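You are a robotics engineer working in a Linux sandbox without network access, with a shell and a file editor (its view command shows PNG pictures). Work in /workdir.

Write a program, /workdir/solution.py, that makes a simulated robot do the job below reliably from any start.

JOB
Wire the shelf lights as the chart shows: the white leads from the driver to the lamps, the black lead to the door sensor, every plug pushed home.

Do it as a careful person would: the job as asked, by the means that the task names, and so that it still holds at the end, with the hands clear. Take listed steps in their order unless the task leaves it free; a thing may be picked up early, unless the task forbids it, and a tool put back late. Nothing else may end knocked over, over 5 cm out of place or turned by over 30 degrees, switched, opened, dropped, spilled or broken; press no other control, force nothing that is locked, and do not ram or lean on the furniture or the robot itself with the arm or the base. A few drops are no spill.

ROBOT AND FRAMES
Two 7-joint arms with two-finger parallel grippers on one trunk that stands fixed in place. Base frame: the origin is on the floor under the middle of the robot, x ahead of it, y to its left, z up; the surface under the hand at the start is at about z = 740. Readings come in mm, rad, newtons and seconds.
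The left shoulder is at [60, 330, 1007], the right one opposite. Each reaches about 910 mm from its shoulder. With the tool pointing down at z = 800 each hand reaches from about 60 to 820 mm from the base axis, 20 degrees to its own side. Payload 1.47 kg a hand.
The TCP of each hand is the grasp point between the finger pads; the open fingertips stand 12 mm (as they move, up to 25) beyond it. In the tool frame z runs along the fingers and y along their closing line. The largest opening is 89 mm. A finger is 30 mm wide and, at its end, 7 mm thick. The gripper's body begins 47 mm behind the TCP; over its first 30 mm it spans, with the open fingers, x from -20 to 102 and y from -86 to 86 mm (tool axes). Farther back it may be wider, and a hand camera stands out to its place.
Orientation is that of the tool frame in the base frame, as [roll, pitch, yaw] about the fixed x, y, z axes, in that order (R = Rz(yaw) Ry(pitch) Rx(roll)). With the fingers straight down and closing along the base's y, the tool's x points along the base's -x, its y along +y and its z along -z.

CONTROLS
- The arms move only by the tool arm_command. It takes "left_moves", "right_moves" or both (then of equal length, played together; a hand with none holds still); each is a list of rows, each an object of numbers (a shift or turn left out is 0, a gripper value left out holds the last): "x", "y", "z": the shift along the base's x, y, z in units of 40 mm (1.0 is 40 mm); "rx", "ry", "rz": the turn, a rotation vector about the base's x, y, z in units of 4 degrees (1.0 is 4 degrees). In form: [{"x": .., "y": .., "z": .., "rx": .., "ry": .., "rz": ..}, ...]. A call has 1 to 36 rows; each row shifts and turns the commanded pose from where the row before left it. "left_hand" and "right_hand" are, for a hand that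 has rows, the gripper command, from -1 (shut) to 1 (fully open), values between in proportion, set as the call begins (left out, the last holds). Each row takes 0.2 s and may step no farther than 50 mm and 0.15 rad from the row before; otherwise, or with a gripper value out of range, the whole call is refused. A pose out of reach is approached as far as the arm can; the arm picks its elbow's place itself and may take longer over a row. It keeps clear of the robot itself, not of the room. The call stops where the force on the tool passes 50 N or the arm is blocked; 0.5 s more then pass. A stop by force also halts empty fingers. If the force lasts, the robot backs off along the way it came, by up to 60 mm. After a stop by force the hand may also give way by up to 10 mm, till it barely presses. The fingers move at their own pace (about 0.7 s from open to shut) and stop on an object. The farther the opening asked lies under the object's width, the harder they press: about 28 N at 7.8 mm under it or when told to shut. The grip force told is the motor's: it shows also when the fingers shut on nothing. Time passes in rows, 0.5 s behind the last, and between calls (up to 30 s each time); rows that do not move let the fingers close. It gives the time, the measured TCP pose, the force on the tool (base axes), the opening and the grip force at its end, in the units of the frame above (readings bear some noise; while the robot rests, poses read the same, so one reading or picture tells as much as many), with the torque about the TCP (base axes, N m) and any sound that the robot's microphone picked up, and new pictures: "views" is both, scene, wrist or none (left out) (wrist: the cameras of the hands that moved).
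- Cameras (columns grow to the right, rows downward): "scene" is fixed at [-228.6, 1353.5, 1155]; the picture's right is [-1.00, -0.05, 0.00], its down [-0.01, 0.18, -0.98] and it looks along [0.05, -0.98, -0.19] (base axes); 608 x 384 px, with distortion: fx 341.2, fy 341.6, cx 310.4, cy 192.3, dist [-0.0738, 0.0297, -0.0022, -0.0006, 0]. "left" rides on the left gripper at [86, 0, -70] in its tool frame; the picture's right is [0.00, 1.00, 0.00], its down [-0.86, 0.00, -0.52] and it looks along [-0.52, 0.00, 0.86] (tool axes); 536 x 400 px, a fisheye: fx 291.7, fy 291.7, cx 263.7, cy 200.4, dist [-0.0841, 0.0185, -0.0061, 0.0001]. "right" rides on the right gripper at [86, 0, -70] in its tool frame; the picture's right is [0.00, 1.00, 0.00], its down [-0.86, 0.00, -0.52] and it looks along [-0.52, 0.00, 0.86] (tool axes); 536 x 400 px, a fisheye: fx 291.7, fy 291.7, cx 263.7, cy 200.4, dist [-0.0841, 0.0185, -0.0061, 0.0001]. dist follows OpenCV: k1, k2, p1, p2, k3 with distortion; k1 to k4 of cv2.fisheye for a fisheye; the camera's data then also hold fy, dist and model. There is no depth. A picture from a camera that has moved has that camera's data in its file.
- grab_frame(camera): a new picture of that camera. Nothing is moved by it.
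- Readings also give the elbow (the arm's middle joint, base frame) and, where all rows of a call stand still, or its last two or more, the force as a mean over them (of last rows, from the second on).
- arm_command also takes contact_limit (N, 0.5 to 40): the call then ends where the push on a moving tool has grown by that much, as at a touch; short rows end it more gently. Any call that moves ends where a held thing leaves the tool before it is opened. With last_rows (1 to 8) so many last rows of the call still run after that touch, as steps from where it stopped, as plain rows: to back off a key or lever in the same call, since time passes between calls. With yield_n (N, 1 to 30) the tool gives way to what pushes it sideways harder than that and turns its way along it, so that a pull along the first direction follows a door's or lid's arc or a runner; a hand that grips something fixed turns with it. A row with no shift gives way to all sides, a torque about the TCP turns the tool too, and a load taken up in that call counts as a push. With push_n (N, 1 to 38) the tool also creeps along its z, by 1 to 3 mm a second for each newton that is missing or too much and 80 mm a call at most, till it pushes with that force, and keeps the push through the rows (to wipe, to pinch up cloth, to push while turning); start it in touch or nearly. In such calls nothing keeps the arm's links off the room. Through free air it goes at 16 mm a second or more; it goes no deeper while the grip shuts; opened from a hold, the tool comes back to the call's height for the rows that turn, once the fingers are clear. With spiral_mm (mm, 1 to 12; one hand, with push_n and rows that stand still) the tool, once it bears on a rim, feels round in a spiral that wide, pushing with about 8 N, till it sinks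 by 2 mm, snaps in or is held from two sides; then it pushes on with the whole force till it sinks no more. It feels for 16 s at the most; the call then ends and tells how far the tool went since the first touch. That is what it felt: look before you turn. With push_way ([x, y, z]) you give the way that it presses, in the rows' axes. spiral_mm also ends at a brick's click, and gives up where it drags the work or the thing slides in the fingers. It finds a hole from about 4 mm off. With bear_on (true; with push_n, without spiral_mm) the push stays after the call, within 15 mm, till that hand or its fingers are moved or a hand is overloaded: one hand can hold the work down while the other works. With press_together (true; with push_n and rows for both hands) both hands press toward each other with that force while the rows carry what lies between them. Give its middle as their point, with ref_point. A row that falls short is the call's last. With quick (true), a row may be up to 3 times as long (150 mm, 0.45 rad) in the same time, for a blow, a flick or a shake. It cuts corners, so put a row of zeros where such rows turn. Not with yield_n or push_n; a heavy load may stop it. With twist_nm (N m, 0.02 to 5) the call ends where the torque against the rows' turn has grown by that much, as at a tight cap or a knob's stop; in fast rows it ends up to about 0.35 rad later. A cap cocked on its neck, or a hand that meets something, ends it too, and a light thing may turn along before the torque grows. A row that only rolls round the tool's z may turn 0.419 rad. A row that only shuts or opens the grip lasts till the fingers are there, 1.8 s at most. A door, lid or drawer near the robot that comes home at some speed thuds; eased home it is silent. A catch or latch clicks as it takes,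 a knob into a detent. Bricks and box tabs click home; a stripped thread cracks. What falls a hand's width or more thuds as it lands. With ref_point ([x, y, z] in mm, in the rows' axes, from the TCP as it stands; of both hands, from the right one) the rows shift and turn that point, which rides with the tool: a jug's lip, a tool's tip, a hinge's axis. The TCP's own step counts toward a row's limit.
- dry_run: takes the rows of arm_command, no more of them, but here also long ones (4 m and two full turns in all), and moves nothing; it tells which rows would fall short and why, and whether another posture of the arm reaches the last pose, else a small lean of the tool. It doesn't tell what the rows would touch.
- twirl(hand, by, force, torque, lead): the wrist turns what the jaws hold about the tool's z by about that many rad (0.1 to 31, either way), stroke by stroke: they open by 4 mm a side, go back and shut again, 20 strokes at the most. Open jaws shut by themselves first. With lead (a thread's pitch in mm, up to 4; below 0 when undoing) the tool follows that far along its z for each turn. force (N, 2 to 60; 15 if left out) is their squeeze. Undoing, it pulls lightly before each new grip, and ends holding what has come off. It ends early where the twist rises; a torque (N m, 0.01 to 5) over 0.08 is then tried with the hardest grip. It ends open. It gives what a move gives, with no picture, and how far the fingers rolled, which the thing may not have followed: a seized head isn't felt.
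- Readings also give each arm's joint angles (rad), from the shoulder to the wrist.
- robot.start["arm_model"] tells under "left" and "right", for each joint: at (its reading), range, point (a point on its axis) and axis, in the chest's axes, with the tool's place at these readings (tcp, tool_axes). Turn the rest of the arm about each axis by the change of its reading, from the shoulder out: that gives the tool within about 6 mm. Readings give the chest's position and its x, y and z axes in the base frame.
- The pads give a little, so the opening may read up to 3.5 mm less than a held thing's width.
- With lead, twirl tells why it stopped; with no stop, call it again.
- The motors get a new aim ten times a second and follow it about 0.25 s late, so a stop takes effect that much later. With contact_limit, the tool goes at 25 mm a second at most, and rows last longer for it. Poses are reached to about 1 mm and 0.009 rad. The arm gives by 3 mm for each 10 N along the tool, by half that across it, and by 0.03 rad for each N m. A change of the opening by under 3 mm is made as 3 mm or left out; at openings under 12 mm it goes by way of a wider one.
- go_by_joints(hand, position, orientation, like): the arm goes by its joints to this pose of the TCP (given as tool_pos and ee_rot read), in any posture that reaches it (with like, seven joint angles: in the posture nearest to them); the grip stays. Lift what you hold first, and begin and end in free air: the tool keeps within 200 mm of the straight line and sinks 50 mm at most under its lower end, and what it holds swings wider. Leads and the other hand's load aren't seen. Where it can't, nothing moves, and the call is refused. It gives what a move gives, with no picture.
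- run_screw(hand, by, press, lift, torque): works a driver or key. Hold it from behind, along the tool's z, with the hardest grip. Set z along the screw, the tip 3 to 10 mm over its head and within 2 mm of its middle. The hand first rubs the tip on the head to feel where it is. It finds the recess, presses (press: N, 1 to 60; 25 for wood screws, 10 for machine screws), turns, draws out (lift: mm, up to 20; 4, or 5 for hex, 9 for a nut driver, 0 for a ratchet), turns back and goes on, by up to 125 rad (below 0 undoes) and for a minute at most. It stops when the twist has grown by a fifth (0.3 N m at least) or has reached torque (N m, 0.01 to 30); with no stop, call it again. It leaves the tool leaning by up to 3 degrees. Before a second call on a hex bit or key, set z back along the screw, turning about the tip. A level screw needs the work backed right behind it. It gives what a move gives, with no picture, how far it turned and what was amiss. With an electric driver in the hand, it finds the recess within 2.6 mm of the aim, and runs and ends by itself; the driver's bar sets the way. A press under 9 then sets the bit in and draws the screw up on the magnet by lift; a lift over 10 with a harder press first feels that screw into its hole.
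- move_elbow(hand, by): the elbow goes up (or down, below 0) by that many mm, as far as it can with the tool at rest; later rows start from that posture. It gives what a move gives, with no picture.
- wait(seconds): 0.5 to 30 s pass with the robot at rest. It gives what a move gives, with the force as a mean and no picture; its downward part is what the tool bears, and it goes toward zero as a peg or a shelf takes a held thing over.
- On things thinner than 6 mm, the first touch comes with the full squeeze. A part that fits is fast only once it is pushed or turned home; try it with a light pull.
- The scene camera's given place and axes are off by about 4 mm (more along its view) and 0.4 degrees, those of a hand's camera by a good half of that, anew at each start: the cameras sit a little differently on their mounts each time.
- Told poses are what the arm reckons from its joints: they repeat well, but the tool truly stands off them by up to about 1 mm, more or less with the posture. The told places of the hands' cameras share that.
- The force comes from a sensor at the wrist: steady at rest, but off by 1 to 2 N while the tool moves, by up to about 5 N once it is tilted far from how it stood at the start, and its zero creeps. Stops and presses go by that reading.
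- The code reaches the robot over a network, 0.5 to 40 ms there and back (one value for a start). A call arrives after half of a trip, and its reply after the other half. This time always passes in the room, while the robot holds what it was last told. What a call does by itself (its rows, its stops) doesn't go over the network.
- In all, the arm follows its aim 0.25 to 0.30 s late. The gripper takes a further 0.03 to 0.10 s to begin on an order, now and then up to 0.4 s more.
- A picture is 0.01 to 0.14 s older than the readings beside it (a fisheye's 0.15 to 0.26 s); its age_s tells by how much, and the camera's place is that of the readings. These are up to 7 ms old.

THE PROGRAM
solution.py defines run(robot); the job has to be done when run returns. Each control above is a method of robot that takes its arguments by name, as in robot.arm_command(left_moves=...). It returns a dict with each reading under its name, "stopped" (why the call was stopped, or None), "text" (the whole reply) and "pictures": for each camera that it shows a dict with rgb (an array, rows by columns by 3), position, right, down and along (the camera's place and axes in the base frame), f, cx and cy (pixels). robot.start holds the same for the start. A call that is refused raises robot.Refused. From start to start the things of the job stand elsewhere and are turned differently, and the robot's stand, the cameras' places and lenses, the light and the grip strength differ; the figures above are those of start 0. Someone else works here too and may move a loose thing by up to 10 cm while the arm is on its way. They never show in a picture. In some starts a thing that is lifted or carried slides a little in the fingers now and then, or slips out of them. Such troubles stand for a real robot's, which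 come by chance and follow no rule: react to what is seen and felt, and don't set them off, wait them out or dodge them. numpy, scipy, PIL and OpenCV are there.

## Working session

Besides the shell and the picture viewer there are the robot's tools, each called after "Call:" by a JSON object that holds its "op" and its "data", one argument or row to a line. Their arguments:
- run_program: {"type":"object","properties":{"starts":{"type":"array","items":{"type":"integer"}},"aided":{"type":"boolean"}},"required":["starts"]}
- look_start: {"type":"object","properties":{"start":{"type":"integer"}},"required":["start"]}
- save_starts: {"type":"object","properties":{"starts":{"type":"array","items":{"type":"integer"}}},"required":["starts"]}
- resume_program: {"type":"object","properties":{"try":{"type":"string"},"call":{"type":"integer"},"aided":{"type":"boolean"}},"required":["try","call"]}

Start 0 reads:
clock: 0.0
left_tool_pos: [457.3, 69.5, 1121.1]
left_ee_rot: [3.141, 0.0, 3.141]
left_wrist_force: [0.0, 0.0, 0.0]
left_wrist_torque: [0.0, 0.0, 0.0]
left_grip_width: 88.7
left_gripper_force: 0.1
left_joint angles: [0.492, 0.009, 0.089, 1.588, -0.002, 1.545, -2.56]
left_elbow: [106.1, 300.0, 1299.9]
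right_tool_pos: [417.5, -397.9, 1020.2]
right_ee_rot: [-3.141, 0.002, -3.141]
right_wrist_force: [0.0, 0.0, 0.0]
right_wrist_torque: [0.0, 0.0, 0.0]
right_grip_width: 88.7
right_gripper_force: 0.1
right_joint angles: [-1.026, -0.525, 0.686, 2.257, 0.335, 1.319, 2.644]
right_elbow: [31.0, -217.1, 1281.1]
chest position: [0.1, 0.1, 1007.0]
chest axes: [[1.0, 0.0, 0.0], [0.0, 1.0, 0.0], [0.0, 0.0, 1.0]]
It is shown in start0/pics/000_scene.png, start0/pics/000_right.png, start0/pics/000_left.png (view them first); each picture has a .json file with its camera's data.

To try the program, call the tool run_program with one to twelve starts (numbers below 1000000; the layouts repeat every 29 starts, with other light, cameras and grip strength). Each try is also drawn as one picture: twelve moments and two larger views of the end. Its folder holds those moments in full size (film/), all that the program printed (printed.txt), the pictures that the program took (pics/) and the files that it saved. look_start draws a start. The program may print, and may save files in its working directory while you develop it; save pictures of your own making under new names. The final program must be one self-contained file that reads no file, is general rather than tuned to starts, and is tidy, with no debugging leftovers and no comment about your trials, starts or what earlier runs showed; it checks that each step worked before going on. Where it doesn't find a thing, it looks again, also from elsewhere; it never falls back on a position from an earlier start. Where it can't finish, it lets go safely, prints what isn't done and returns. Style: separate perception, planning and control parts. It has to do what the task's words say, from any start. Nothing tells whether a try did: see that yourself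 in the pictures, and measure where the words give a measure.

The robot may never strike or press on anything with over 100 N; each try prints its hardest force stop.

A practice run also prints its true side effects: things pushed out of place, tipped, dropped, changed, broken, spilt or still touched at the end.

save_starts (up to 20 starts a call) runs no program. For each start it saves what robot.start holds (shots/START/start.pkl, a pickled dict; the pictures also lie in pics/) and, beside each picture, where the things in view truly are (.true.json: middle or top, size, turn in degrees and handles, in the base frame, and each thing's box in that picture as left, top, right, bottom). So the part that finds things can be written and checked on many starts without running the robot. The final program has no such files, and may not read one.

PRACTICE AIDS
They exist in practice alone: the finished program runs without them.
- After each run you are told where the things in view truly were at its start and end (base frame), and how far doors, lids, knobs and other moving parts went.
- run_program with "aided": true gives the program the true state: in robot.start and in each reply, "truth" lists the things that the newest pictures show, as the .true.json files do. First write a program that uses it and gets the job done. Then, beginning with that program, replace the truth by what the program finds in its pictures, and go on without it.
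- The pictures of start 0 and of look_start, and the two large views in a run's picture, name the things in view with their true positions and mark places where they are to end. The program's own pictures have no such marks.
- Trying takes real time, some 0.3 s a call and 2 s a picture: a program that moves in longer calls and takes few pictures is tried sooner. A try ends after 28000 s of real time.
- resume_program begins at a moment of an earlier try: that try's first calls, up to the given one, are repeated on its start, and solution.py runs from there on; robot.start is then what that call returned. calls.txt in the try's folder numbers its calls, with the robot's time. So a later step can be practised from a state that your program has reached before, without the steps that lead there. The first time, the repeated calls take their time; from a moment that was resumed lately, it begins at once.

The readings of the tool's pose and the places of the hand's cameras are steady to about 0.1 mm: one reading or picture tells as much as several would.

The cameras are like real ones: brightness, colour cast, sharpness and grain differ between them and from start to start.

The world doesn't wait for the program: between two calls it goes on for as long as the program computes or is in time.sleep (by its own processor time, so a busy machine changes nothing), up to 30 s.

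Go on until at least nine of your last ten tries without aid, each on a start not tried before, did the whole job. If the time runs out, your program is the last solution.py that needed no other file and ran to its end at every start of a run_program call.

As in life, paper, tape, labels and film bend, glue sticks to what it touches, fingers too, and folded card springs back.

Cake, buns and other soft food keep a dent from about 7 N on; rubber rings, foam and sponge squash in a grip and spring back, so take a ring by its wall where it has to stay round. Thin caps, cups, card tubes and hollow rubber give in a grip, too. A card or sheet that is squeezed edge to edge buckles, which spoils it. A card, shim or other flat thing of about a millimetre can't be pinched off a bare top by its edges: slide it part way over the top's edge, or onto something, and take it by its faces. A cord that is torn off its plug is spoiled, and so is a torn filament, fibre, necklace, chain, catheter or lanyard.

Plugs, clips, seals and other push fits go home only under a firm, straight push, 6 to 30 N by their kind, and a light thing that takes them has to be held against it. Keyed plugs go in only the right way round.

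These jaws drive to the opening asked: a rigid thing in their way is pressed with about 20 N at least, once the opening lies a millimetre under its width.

```bash
cd /workdir; ls -laR . | head -50; cat start0/pics/*.json; nproc; free -g; python3 -V; pip list 2>/dev/null
```

```text
.:
total 16
drwxr-xr-x  4 agent agent 4096 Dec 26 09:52 .
drwxr-xr-x 22 root  root  4096 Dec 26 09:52 ..
drwxr-xr-x  2 agent agent 4096 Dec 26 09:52 pics
drwxr-xr-x  3 agent agent 4096 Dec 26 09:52 start0

./pics:
total 8
drwxr-xr-x 2 agent agent 4096 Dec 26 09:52 .
drwxr-xr-x 4 agent agent 4096 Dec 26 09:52 ..

./start0:
total 12
drwxr-xr-x 3 agent agent 4096 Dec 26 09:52 .
drwxr-xr-x 4 agent agent 4096 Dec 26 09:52 ..
drwxr-xr-x 2 agent agent 4096 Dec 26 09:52 pics

./start0/pics:
total 1004
drwxr-xr-x 2 agent agent   4096 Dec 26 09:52 .
drwxr-xr-x 3 agent agent   4096 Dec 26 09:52 ..
-rw-r--r-- 1 agent agent    271 Jan  1  1970 000_left.json
-rw-r--r-- 1 agent agent 315558 Jan  1  1970 000_left.png
-rw-r--r-- 1 agent agent    273 Jan  1  1970 000_right.json
-rw-r--r-- 1 agent agent 341173 Jan  1  1970 000_right.png
-rw-r--r-- 1 agent agent    279 Jan  1  1970 000_scene.json
-rw-r--r-- 1 agent agent 343318 Jan  1  1970 000_scene.png
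{"position": [371.9, 68.7, 1190.6], "right": [-0.0003, 1.0, -0.0005], "down": [0.8565, 0.0005, 0.5161], "along": [0.5161, -0.0003, -0.8565], "f": 291.7, "cx": 263.7, "cy": 200.4, "fy": 291.7, "dist": [-0.0841, 0.0185, -0.0061, 0.0001], "model": "fisheye", "age_s": 0.183}{"position": [331.0, -398.1, 1090.9], "right": [-0.0001, 1.0, -0.0005], "down": [0.8559, 0.0004, 0.5173], "along": [0.5173, -0.0004, -0.8559], "f": 291.7, "cx": 263.7, "cy": 200.4, "fy": 291.7, "dist": [-0.0841, 0.0185, -0.0061, 0.0001], "model": "fisheye", "age_s": 0.225}{"position": [-228.6, 1353.5, 1155.0], "right": [-0.9989, -0.0467, 0.0], "down": [-0.0087, 0.1849, -0.9827], "along": [0.0459, -0.9816, -0.1851], "f": 341.2, "cx": 310.4, "cy": 192.3, "fy": 341.6, "dist": [-0.0738, 0.0297, -0.0022, -0.0006, 0], "model": "radial", "age_s": 0.049}2
               total        used        free      shared  buff/cache   available
Mem:               3           0           3           0           0           3
Swap:              0           0           0
Python 3.13.15
```

View /workdir/start0/pics/000_scene.png

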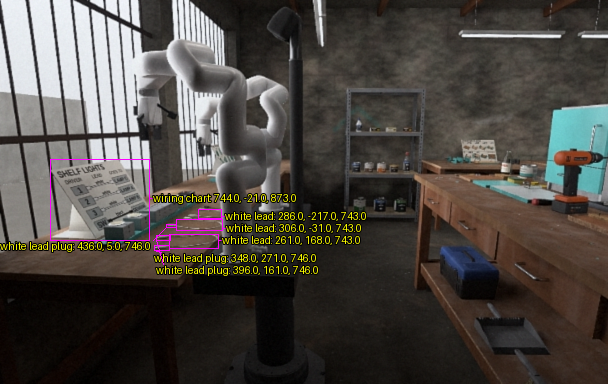

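View /workdir/start0/pics/000_right.png

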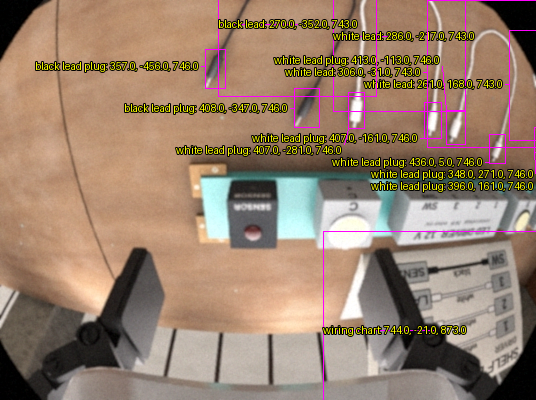

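View /workdir/start0/pics/000_left.png

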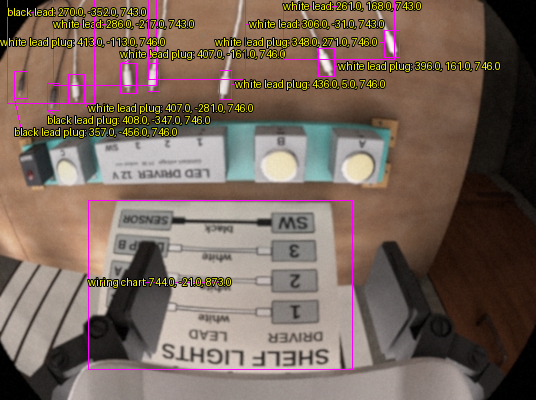

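Call:
{"op": "save_starts", "data": {
  "starts": [0,1,2,3,4,5,6,7,8,9,10,11,12,13,14]
}}

```text
shots/0: start.pkl, pics/000_scene.true.json, pics/000_right.true.json, pics/000_left.true.json
shots/1: start.pkl, pics/000_scene.true.json, pics/000_right.true.json, pics/000_left.true.json
shots/2: start.pkl, pics/000_scene.true.json, pics/000_right.true.json, pics/000_left.true.json
shots/3: start.pkl, pics/000_scene.true.json, pics/000_right.true.json, pics/000_left.true.json
shots/4: start.pkl, pics/000_scene.true.json, pics/000_right.true.json, pics/000_left.true.json
shots/5: start.pkl, pics/000_scene.true.json, pics/000_right.true.json, pics/000_left.true.json
shots/6: start.pkl, pics/000_scene.true.json, pics/000_right.true.json, pics/000_left.true.json
shots/7: start.pkl, pics/000_scene.true.json, pics/000_right.true.json, pics/000_left.true.json
shots/8: start.pkl, pics/000_scene.true.json, pics/000_right.true.json, pics/000_left.true.json
shots/9: start.pkl, pics/000_scene.true.json, pics/000_right.true.json, pics/000_left.true.json
shots/10: start.pkl, pics/000_scene.true.json, pics/000_right.true.json, pics/000_left.true.json
shots/11: start.pkl, pics/000_scene.true.json, pics/000_right.true.json, pics/000_left.true.json
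shots/12: start.pkl, pics/000_scene.true.json, pics/000_right.true.json, pics/000_left.true.json
shots/13: start.pkl, pics/000_scene.true.json, pics/000_right.true.json, pics/000_left.true.json
shots/14: start.pkl, pics/000_scene.true.json, pics/000_right.true.json, pics/000_left.true.json
```

Call:
{"op": "look_start", "data": {
  "start": 1
}}

```text
clock: 0.0
left_tool_pos: [423.1, 187.2, 1015.5]
left_ee_rot: [3.14, 0.0, 3.14]
left_wrist_force: [0.0, 0.0, 0.0]
left_wrist_torque: [0.0, 0.0, 0.0]
left_grip_width: 88.9
left_gripper_force: 0.0
left_joint angles: [0.674, -0.305, -0.264, 2.201, -0.086, 1.237, -2.693]
left_elbow: [37.1, 364.8, 1302.1]
right_tool_pos: [432.8, -163.3, 1057.7]
right_ee_rot: [3.138, 0.002, -3.138]
right_wrist_force: [0.0, 0.0, 0.0]
right_wrist_torque: [0.0, 0.0, 0.0]
right_grip_width: 88.9
right_gripper_force: 0.1
right_joint angles: [1.485, -0.422, -0.878, 2.025, -0.323, 1.401, -2.438]
right_elbow: [92.9, -422.1, 1287.9]
chest position: [0.1, -0.1, 1006.9]
chest axes: [[1.0, 0.0004, 0.0], [-0.0004, 1.0, 0.0], [0.0, 0.0, 1.0]]
pictures: runs/002_start1/pics/000_scene.png, runs/002_start1/pics/000_right.png, runs/002_start1/pics/000_left.png
```

Call:
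{"op": "save_starts", "data": {
  "starts": [15,16,17,18,19,20,21,22,23,24,25,26,27,28]
}}

```text
shots/15: start.pkl, pics/000_scene.true.json, pics/000_right.true.json, pics/000_left.true.json
shots/16: start.pkl, pics/000_scene.true.json, pics/000_right.true.json, pics/000_left.true.json
shots/17: start.pkl, pics/000_scene.true.json, pics/000_right.true.json, pics/000_left.true.json
shots/18: start.pkl, pics/000_scene.true.json, pics/000_right.true.json, pics/000_left.true.json
shots/19: start.pkl, pics/000_scene.true.json, pics/000_right.true.json, pics/000_left.true.json
shots/20: start.pkl, pics/000_scene.true.json, pics/000_right.true.json, pics/000_left.true.json
shots/21: start.pkl, pics/000_scene.true.json, pics/000_right.true.json, pics/000_left.true.json
shots/22: start.pkl, pics/000_scene.true.json, pics/000_right.true.json, pics/000_left.true.json
shots/23: start.pkl, pics/000_scene.true.json, pics/000_right.true.json, pics/000_left.true.json
shots/24: start.pkl, pics/000_scene.true.json, pics/000_right.true.json, pics/000_left.true.json
shots/25: start.pkl, pics/000_scene.true.json, pics/000_right.true.json, pics/000_left.true.json
shots/26: start.pkl, pics/000_scene.true.json, pics/000_right.true.json, pics/000_left.true.json
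shots/27: start.pkl, pics/000_scene.true.json, pics/000_right.true.json, pics/000_left.true.json
shots/28: start.pkl, pics/000_scene.true.json, pics/000_right.true.json, pics/000_left.true.json
```

```bash
cd /workdir; ls -R shots/0 runs; cat shots/0/pics/000_left.true.json; echo; cat shots/0/pics/000_right.true.json; echo;  cat shots/0/pics/000_scene.true.json; python3 -c "
import pickle
d=pickle.load(open('shots/0/start.pkl','rb'))
for k,v in d.items():
    if k=='pictures':
        for c,p in v.items():
            print(c,{a:(b if a!='rgb' else b.shape) for a,b in p.items()})
    else: print(k,v)
import numpy,scipy,cv2,PIL
print(numpy.__version__,scipy.__version__,cv2.__version__,PIL.__version__)
"; python3 -c "import matplotlib; print(matplotlib.__version__)"; python3 -c "import sklearn"; python3 -c "import torch"; python3 -c "import skimage"; fc-list | head; which gcc g++ cc
```

```text
runs:
002_start1

runs/002_start1:
pics

runs/002_start1/pics:
000_left.json
000_left.png
000_right.json
000_right.png
000_scene.json
000_scene.png

shots/0:
pics
start.pkl

shots/0/pics:
000_left.json
000_left.png
000_left.true.json
000_right.json
000_right.png
000_right.true.json
000_scene.json
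000_scene.png
000_scene.true.json
{"time_s": 0.0, "things": [{"name": "white lead", "centre": [286.0, -217.0, 743.0], "corners": [[224.0, -178.0, 742.0], [231.0, -259.0, 742.0], [385.0, -281.0, 746.0], [385.0, -161.0, 746.0]], "top_z": 746.0, "box": [53, -33, 156, 85]}, {"name": "white lead plug", "centre": [407.0, -161.0, 746.0], "size": [13.0, 13.0, 48.0], "yaw": -90.0, "tilt": 90, "foot_top_z": [740.0, 753.0], "box": [120, 63, 136, 93]}, {"name": "white lead plug", "centre": [407.0, -281.0, 746.0], "size": [13.0, 13.0, 48.0], "yaw": -92.0, "tilt": 90, "foot_top_z": [740.0, 753.0], "box": [68, 74, 84, 103]}, {"name": "white lead", "centre": [261.0, 168.0, 743.0], "corners": [[190.0, 178.0, 742.0], [229.0, 105.0, 742.0], [376.0, 152.0, 746.0], [328.0, 262.0, 746.0]], "top_z": 746.0, "box": [283, -56, 394, 59]}, {"name": "white lead plug", "centre": [348.0, 271.0, 746.0], "size": [13.0, 13.0, 48.0], "yaw": -66.0, "tilt": 90, "foot_top_z": [740.0, 753.0], "box": [384, 30, 399, 57]}, {"name": "white lead plug", "centre": [396.0, 161.0, 746.0], "size": [13.0, 13.0, 48.0], "yaw": -66.0, "tilt": 90, "foot_top_z": [740.0, 753.0], "box": [318, 48, 334, 76]}, {"name": "white lead", "centre": [306.0, -31.0, 743.0], "corners": [[243.0, -63.0, 742.0], [391.0, -109.0, 746.0], [414.0, 9.0, 746.0], [252.0, 18.0, 742.0]], "top_z": 746.0, "box": [148, -35, 245, 79]}, {"name": "white lead plug", "centre": [436.0, 5.0, 746.0], "size": [13.0, 13.0, 48.0], "yaw": -101.0, "tilt": 90, "foot_top_z": [740.0, 753.0], "box": [219, 70, 231, 99]}, {"name": "white lead plug", "centre": [413.0, -113.0, 746.0], "size": [13.0, 13.0, 48.0], "yaw": -101.0, "tilt": 90, "foot_top_z": [740.0, 753.0], "box": [147, 63, 159, 91]}, {"name": "black lead", "centre": [270.0, -352.0, 743.0], "corners": [[201.0, -369.0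, 742.0], [335.0, -446.0, 746.0], [386.0, -337.0, 746.0], [229.0, -293.0, 742.0]], "top_z": 746.0, "box": [7, -20, 94, 103]}, {"name": "black lead plug", "centre": [408.0, -347.0, 746.0], "size": [13.0, 13.0, 52.0], "yaw": -114.0, "tilt": 90, "foot_top_z": [740.0, 753.0], "box": [47, 83, 59, 110]}, {"name": "black lead plug", "centre": [357.0, -456.0, 746.0], "size": [13.0, 13.0, 52.0], "yaw": -115.0, "tilt": 90, "foot_top_z": [740.0, 753.0], "box": [14, 71, 27, 98]}, {"name": "wiring chart", "centre": [744.0, -21.0, 873.0], "size": [420.0, 193.0, 265.0], "yaw": -90.0, "tilt": 0, "foot_top_z": [740.0, 1005.0], "box": [88, 200, 352, 369]}]}
{"time_s": 0.0, "things": [{"name": "white lead", "centre": [286.0, -217.0, 743.0], "corners": [[224.0, -178.0, 742.0], [231.0, -259.0, 742.0], [385.0, -281.0, 746.0], [385.0, -161.0, 746.0]], "top_z": 746.0, "box": [333, -37, 465, 111]}, {"name": "white lead plug", "centre": [407.0, -161.0, 746.0], "size": [13.0, 13.0, 48.0], "yaw": -90.0, "tilt": 90, "foot_top_z": [740.0, 753.0], "box": [424, 102, 441, 138]}, {"name": "white lead plug", "centre": [407.0, -281.0, 746.0], "size": [13.0, 13.0, 48.0], "yaw": -92.0, "tilt": 90, "foot_top_z": [740.0, 753.0], "box": [348, 92, 364, 128]}, {"name": "white lead", "centre": [261.0, 168.0, 743.0], "corners": [[190.0, 178.0, 742.0], [229.0, 105.0, 742.0], [376.0, 152.0, 746.0], [328.0, 262.0, 746.0]], "top_z": 746.0, "box": [509, 30, 560, 140]}, {"name": "white lead plug", "centre": [348.0, 271.0, 746.0], "size": [13.0, 13.0, 48.0], "yaw": -66.0, "tilt": 90, "foot_top_z": [740.0, 753.0], "box": [557, 127, 560, 138]}, {"name": "white lead plug", "centre": [396.0, 161.0, 746.0], "size": [13.0, 13.0, 48.0], "yaw": -66.0, "tilt": 90, "foot_top_z": [740.0, 753.0], "box": [534, 127, 544, 152]}, {"name":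 "white lead", "centre": [306.0, -31.0, 743.0], "corners": [[243.0, -63.0, 742.0], [391.0, -109.0, 746.0], [414.0, 9.0, 746.0], [252.0, 18.0, 742.0]], "top_z": 746.0, "box": [427, 0, 536, 147]}, {"name": "white lead plug", "centre": [436.0, 5.0, 746.0], "size": [13.0, 13.0, 48.0], "yaw": -101.0, "tilt": 90, "foot_top_z": [740.0, 753.0], "box": [489, 134, 505, 163]}, {"name": "white lead plug", "centre": [413.0, -113.0, 746.0], "size": [13.0, 13.0, 48.0], "yaw": -101.0, "tilt": 90, "foot_top_z": [740.0, 753.0], "box": [446, 110, 465, 144]}, {"name": "black lead", "centre": [270.0, -352.0, 743.0], "corners": [[201.0, -369.0, 742.0], [335.0, -446.0, 746.0], [386.0, -337.0, 746.0], [229.0, -293.0, 742.0]], "top_z": 746.0, "box": [218, -50, 376, 96]}, {"name": "black lead plug", "centre": [408.0, -347.0, 746.0], "size": [13.0, 13.0, 52.0], "yaw": -114.0, "tilt": 90, "foot_top_z": [740.0, 753.0], "box": [294, 88, 319, 127]}, {"name": "black lead plug", "centre": [357.0, -456.0, 746.0], "size": [13.0, 13.0, 52.0], "yaw": -115.0, "tilt": 90, "foot_top_z": [740.0, 753.0], "box": [205, 49, 225, 88]}, {"name": "wiring chart", "centre": [744.0, -21.0, 873.0], "size": [420.0, 193.0, 265.0], "yaw": -90.0, "tilt": 0, "foot_top_z": [740.0, 1005.0], "box": [323, 231, 550, 430]}]}
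{"time_s": 0.0, "things": [{"name": "white lead", "centre": [286.0, -217.0, 743.0], "corners": [[224.0, -178.0, 742.0], [231.0, -259.0, 742.0], [385.0, -281.0, 746.0], [385.0, -161.0, 746.0]], "top_z": 746.0, "box": [198, 209, 221, 218]}, {"name": "white lead plug", "centre": [407.0, -161.0, 746.0], "size": [13.0, 13.0, 48.0], "yaw": -90.0, "tilt": 90, "foot_top_z": [740.0, 753.0]}, {"name": "white lead plug", "centre": [407.0, -281.0, 746.0], "size": [13.0, 13.0, 48.0], "yaw": -92.0, "tilt": 90, "foot_top_z": [740.0, 753.0]}, {"name": "white lead", "centre": [261.0, 168.0, 743.0], "corners": [[190.0, 178.0, 742.0], [229.0, 105.0, 742.0], [376.0, 152.0, 746.0], [328.0, 262.0, 746.0]], "top_z": 746.0, "box": [169, 234, 218, 248]}, {"name": "white lead plug", "centre": [348.0, 271.0, 746.0], "size": [13.0, 13.0, 48.0], "yaw": -66.0, "tilt": 90, "foot_top_z": [740.0, 753.0], "box": [154, 245, 169, 250]}, {"name": "white lead plug", "centre": [396.0, 161.0, 746.0], "size": [13.0, 13.0, 48.0], "yaw": -66.0, "tilt": 90, "foot_top_z": [740.0, 753.0], "box": [156, 235, 170, 240]}, {"name": "white lead", "centre": [306.0, -31.0, 743.0], "corners": [[243.0, -63.0, 742.0], [391.0, -109.0, 746.0], [414.0, 9.0, 746.0], [252.0, 18.0, 742.0]], "top_z": 746.0, "box": [176, 219, 222, 230]}, {"name": "white lead plug", "centre": [436.0, 5.0, 746.0], "size": [13.0, 13.0, 48.0], "yaw": -101.0, "tilt": 90, "foot_top_z": [740.0, 753.0], "box": [166, 224, 176, 227]}, {"name": "white lead plug", "centre": [413.0, -113.0, 746.0], "size": [13.0, 13.0, 48.0], "yaw": -101.0, "tilt": 90, "foot_top_z": [740.0, 753.0]}, {"name": "black lead", "centre": [270.0, -352.0, 743.0], "corners": [[201.0, -369.0, 742.0], [335.0, -446.0, 746.0], [386.0, -337.0, 746.0], [229.0, -293.0, 742.0]], "top_z": 746.0}, {"name":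 "black lead plug", "centre": [408.0, -347.0, 746.0], "size": [13.0, 13.0, 52.0], "yaw": -114.0, "tilt": 90, "foot_top_z": [740.0, 753.0]}, {"name": "black lead plug", "centre": [357.0, -456.0, 746.0], "size": [13.0, 13.0, 52.0], "yaw": -115.0, "tilt": 90, "foot_top_z": [740.0, 753.0]}, {"name": "wiring chart", "centre": [744.0, -21.0, 873.0], "size": [420.0, 193.0, 265.0], "yaw": -90.0, "tilt": 0, "foot_top_z": [740.0, 1005.0], "box": [50, 159, 149, 240]}]}stopped None
text clock: 0.0
left_tool_pos: [457.3, 69.5, 1121.1]
left_ee_rot: [3.141, 0.0, 3.141]
left_wrist_force: [0.0, 0.0, 0.0]
left_wrist_torque: [0.0, 0.0, 0.0]
left_grip_width: 88.7
left_gripper_force: 0.1
left_joint angles: [0.492, 0.009, 0.089, 1.588, -0.002, 1.545, -2.56]
left_elbow: [106.1, 300.0, 1299.9]
right_tool_pos: [417.5, -397.9, 1020.2]
right_ee_rot: [-3.141, 0.002, -3.141]
right_wrist_force: [0.0, 0.0, 0.0]
right_wrist_torque: [0.0, 0.0, 0.0]
right_grip_width: 88.7
right_gripper_force: 0.1
right_joint angles: [-1.026, -0.525, 0.686, 2.257, 0.335, 1.319, 2.644]
right_elbow: [31.0, -217.1, 1281.1]
chest position: [0.1, 0.1, 1007.0]
chest axes: [[1.0, 0.0, 0.0], [0.0, 1.0, 0.0], [0.0, 0.0, 1.0]]
clock 0.0
left_tool_pos [457.3, 69.5, 1121.1]
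left_ee_rot [3.141, 0.0, 3.141]
left_wrist_force [0.0, 0.0, 0.0]
left_wrist_torque [0.0, 0.0, 0.0]
left_grip_width 88.7
left_gripper_force 0.1
left_joint angles [0.492, 0.009, 0.089, 1.588, -0.002, 1.545, -2.56]
left_elbow [106.1, 300.0, 1299.9]
right_tool_pos [417.5, -397.9, 1020.2]
right_ee_rot [-3.141, 0.002, -3.141]
right_wrist_force [0.0, 0.0, 0.0]
right_wrist_torque [0.0, 0.0, 0.0]
right_grip_width 88.7
right_gripper_force 0.1
right_joint angles [-1.026, -0.525, 0.686, 2.257, 0.335, 1.319, 2.644]
right_elbow [31.0, -217.1, 1281.1]
chest position [0.1, 0.1, 1007.0]
chest axes [[1.0, 0.0, 0.0], [0.0, 1.0, 0.0], [0.0, 0.0, 1.0]]
scene {'position': array([-228.6, 1353.5, 1155. ]), 'right': array([-0.9989, -0.0467,  0.    ]), 'down': array([-0.0087,  0.1849, -0.9827]), 'along': array([ 0.0459, -0.9816, -0.1851]), 'f': 341.2, 'cx': 310.4, 'cy': 192.3, 'fy': 341.6, 'dist': array([-0.0738,  0.0297, -0.0022, -0.0006,  0.    ]), 'model': 'radial', 'age_s': 0.049, 'rgb': (384, 608, 3)}
right {'position': array([ 331. , -398.1, 1090.9]), 'right': array([-1.e-04,  1.e+00, -5.e-04]), 'down': array([8.559e-01, 4.000e-04, 5.173e-01]), 'along': array([ 5.173e-01, -4.000e-04, -8.559e-01]), 'f': 291.7, 'cx': 263.7, 'cy': 200.4, 'fy': 291.7, 'dist': array([-0.0841,  0.0185, -0.0061,  0.0001]), 'model': 'fisheye', 'age_s': 0.225, 'rgb': (400, 536, 3)}
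left {'position': array([ 371.9,   68.7, 1190.6]), 'right': array([-3.e-04,  1.e+00, -5.e-04]), 'down': array([8.565e-01, 5.000e-04, 5.161e-01]), 'along': array([ 5.161e-01, -3.000e-04, -8.565e-01]), 'f': 291.7, 'cx': 263.7, 'cy': 200.4, 'fy': 291.7, 'dist': array([-0.0841,  0.0185, -0.0061,  0.0001]), 'model': 'fisheye', 'age_s': 0.183, 'rgb': (400, 536, 3)}
arm_model {'left': {'at': [0.49201, 0.00873, 0.08884, 1.58877, -0.00087, 1.54427, -2.5604], 'range': [[-3.05433, 3.05433], [-2.02458, 2.05949], [-3.05433, 3.05433], [-0.05236, 3.15905], [-3.05433, 3.05433], [-1.65806, 3.10669], [-3.05433, 3.05433]], 'point': [[60.0, 330.0, 0.0], [60.0, 330.0, 0.0], [62.2, 328.8, 293.0], [106.1, 300.0, 292.5], [394.1, 111.0, 360.9], [394.1, 111.0, 360.9], [457.6, 69.3, 263.9]], 'axis': [[0.0, 0.0, -1.0], [0.4724, 0.8814, 0.0], [-0.0076, 0.0041, -1.0], [0.5487, 0.836, -0.0008], [-0.8357, 0.5486, 0.0266], [0.5488, 0.836, 0.0002], [0.0, -0.0002, 1.0]], 'slides': [False, False, False, False, False, False, False], 'tcp': [457.6, 69.4, 114.1], 'tool_axes': [[-1.0, -0.0003, 0.0], [-0.0003, 1.0, 0.0002], [0.0, 0.0002, -1.0]]}, 'right': {'at': [-1.0266, -0.52482, 0.68522, 2.25636, 0.33423, 1.31964, 2.64487], 'range': [[-3.05433, 3.05433], [-2.02458, 2.05949], [-3.05433, 3.05433], [-0.05236, 3.15905], [-3.05433, 3.05433], [-1.65806, 3.10669], [-3.05433, 3.05433]], 'point': [[60.0, -330.0, 0.0], [60.0, -330.0, 0.0], [-16.0, -204.4, 253.6], [30.6, -217.3, 273.9], [350.4, -361.7, 260.1], [350.4, -361.7, 260.1], [417.3, -397.9, 163.2]], 'axis': [[0.0, 0.0, 1.0], [0.8555, 0.5178, 0.0], [-0.2594, 0.4287, 0.8654], [0.3789, 0.8694, -0.3171], [0.8519, -0.4616, -0.2476], [0.4766, 0.8791, 0.0008], [0.0012, 0.0003, -1.0]], 'slides': [False, False, False, False, False, False, False], 'tcp': [417.5, -397.9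, 13.4], 'tool_axes': [[-1.0, 0.0, -0.0012], [0.0, 1.0, 0.0003], [0.0012, 0.0003, -1.0]]}}
2.3.5 1.16.1 4.12.0 12.3.0Traceback (most recent call last):
  File "<string>", line 1, in <module>
    import matplotlib; print(matplotlib.__version__)
    ^^^^^^^^^^^^^^^^^
ModuleNotFoundError: No module named 'matplotlib'
Traceback (most recent call last):
  File "<string>", line 1, in <module>
    import sklearn
ModuleNotFoundError: No module named 'sklearn'
Traceback (most recent call last):
  File "<string>", line 1, in <module>
    import torch
ModuleNotFoundError: No module named 'torch'
Traceback (most recent call last):
  File "<string>", line 1, in <module>
    import skimage
ModuleNotFoundError: No module named 'skimage'
bash: fc-list: command not found
which: no gcc in (/usr/local/sbin:/usr/local/bin:/usr/sbin:/usr/bin:/sbin:/bin)
which: no g++ in (/usr/local/sbin:/usr/local/bin:/usr/sbin:/usr/bin:/sbin:/bin)
which: no cc in (/usr/local/sbin:/usr/local/bin:/usr/sbin:/usr/bin:/sbin:/bin)
```

```bash
cd /workdir; mkdir -p tmp dev; cat > dev/mont.py <<'E'
import pickle,numpy as np,cv2,sys
def mont(ims,n):
    h=max(i.shape[0] for i in ims); w=max(i.shape[1] for i in ims)
    rows=(len(ims)+n-1)//n
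    out=np.zeros((rows*h,n*w,3),np.uint8)
    for k,i in enumerate(ims):
        if i.ndim==2: i=np.dstack([i]*3)
        out[(k//n)*h:(k//n)*h+i.shape[0],(k%n)*w:(k%n)*w+i.shape[1]]=i
    return out
def save(p,rgb): cv2.imwrite(p,np.ascontiguousarray(rgb[...,::-1]) if rgb.ndim==3 else rgb)
if __name__=='__main__':
  for g in range(5):
    ims=[]
    for s in range(g*6,min(29,g*6+6)):
        d=pickle.load(open(f'shots/{s}/start.pkl','rb'))
        for c in('left','right'):
            im=np.ascontiguousarray(d['pictures'][c]['rgb'][::-1,::-1]); cv2.putText(im,f'{s}{c[0]}',(5,20),0,0.7,(255,255,0),2); ims.append(im)
    save(f'tmp/m{g}.png',mont(ims,4))
E
python3 dev/mont.py
```

```text
(no output)
```

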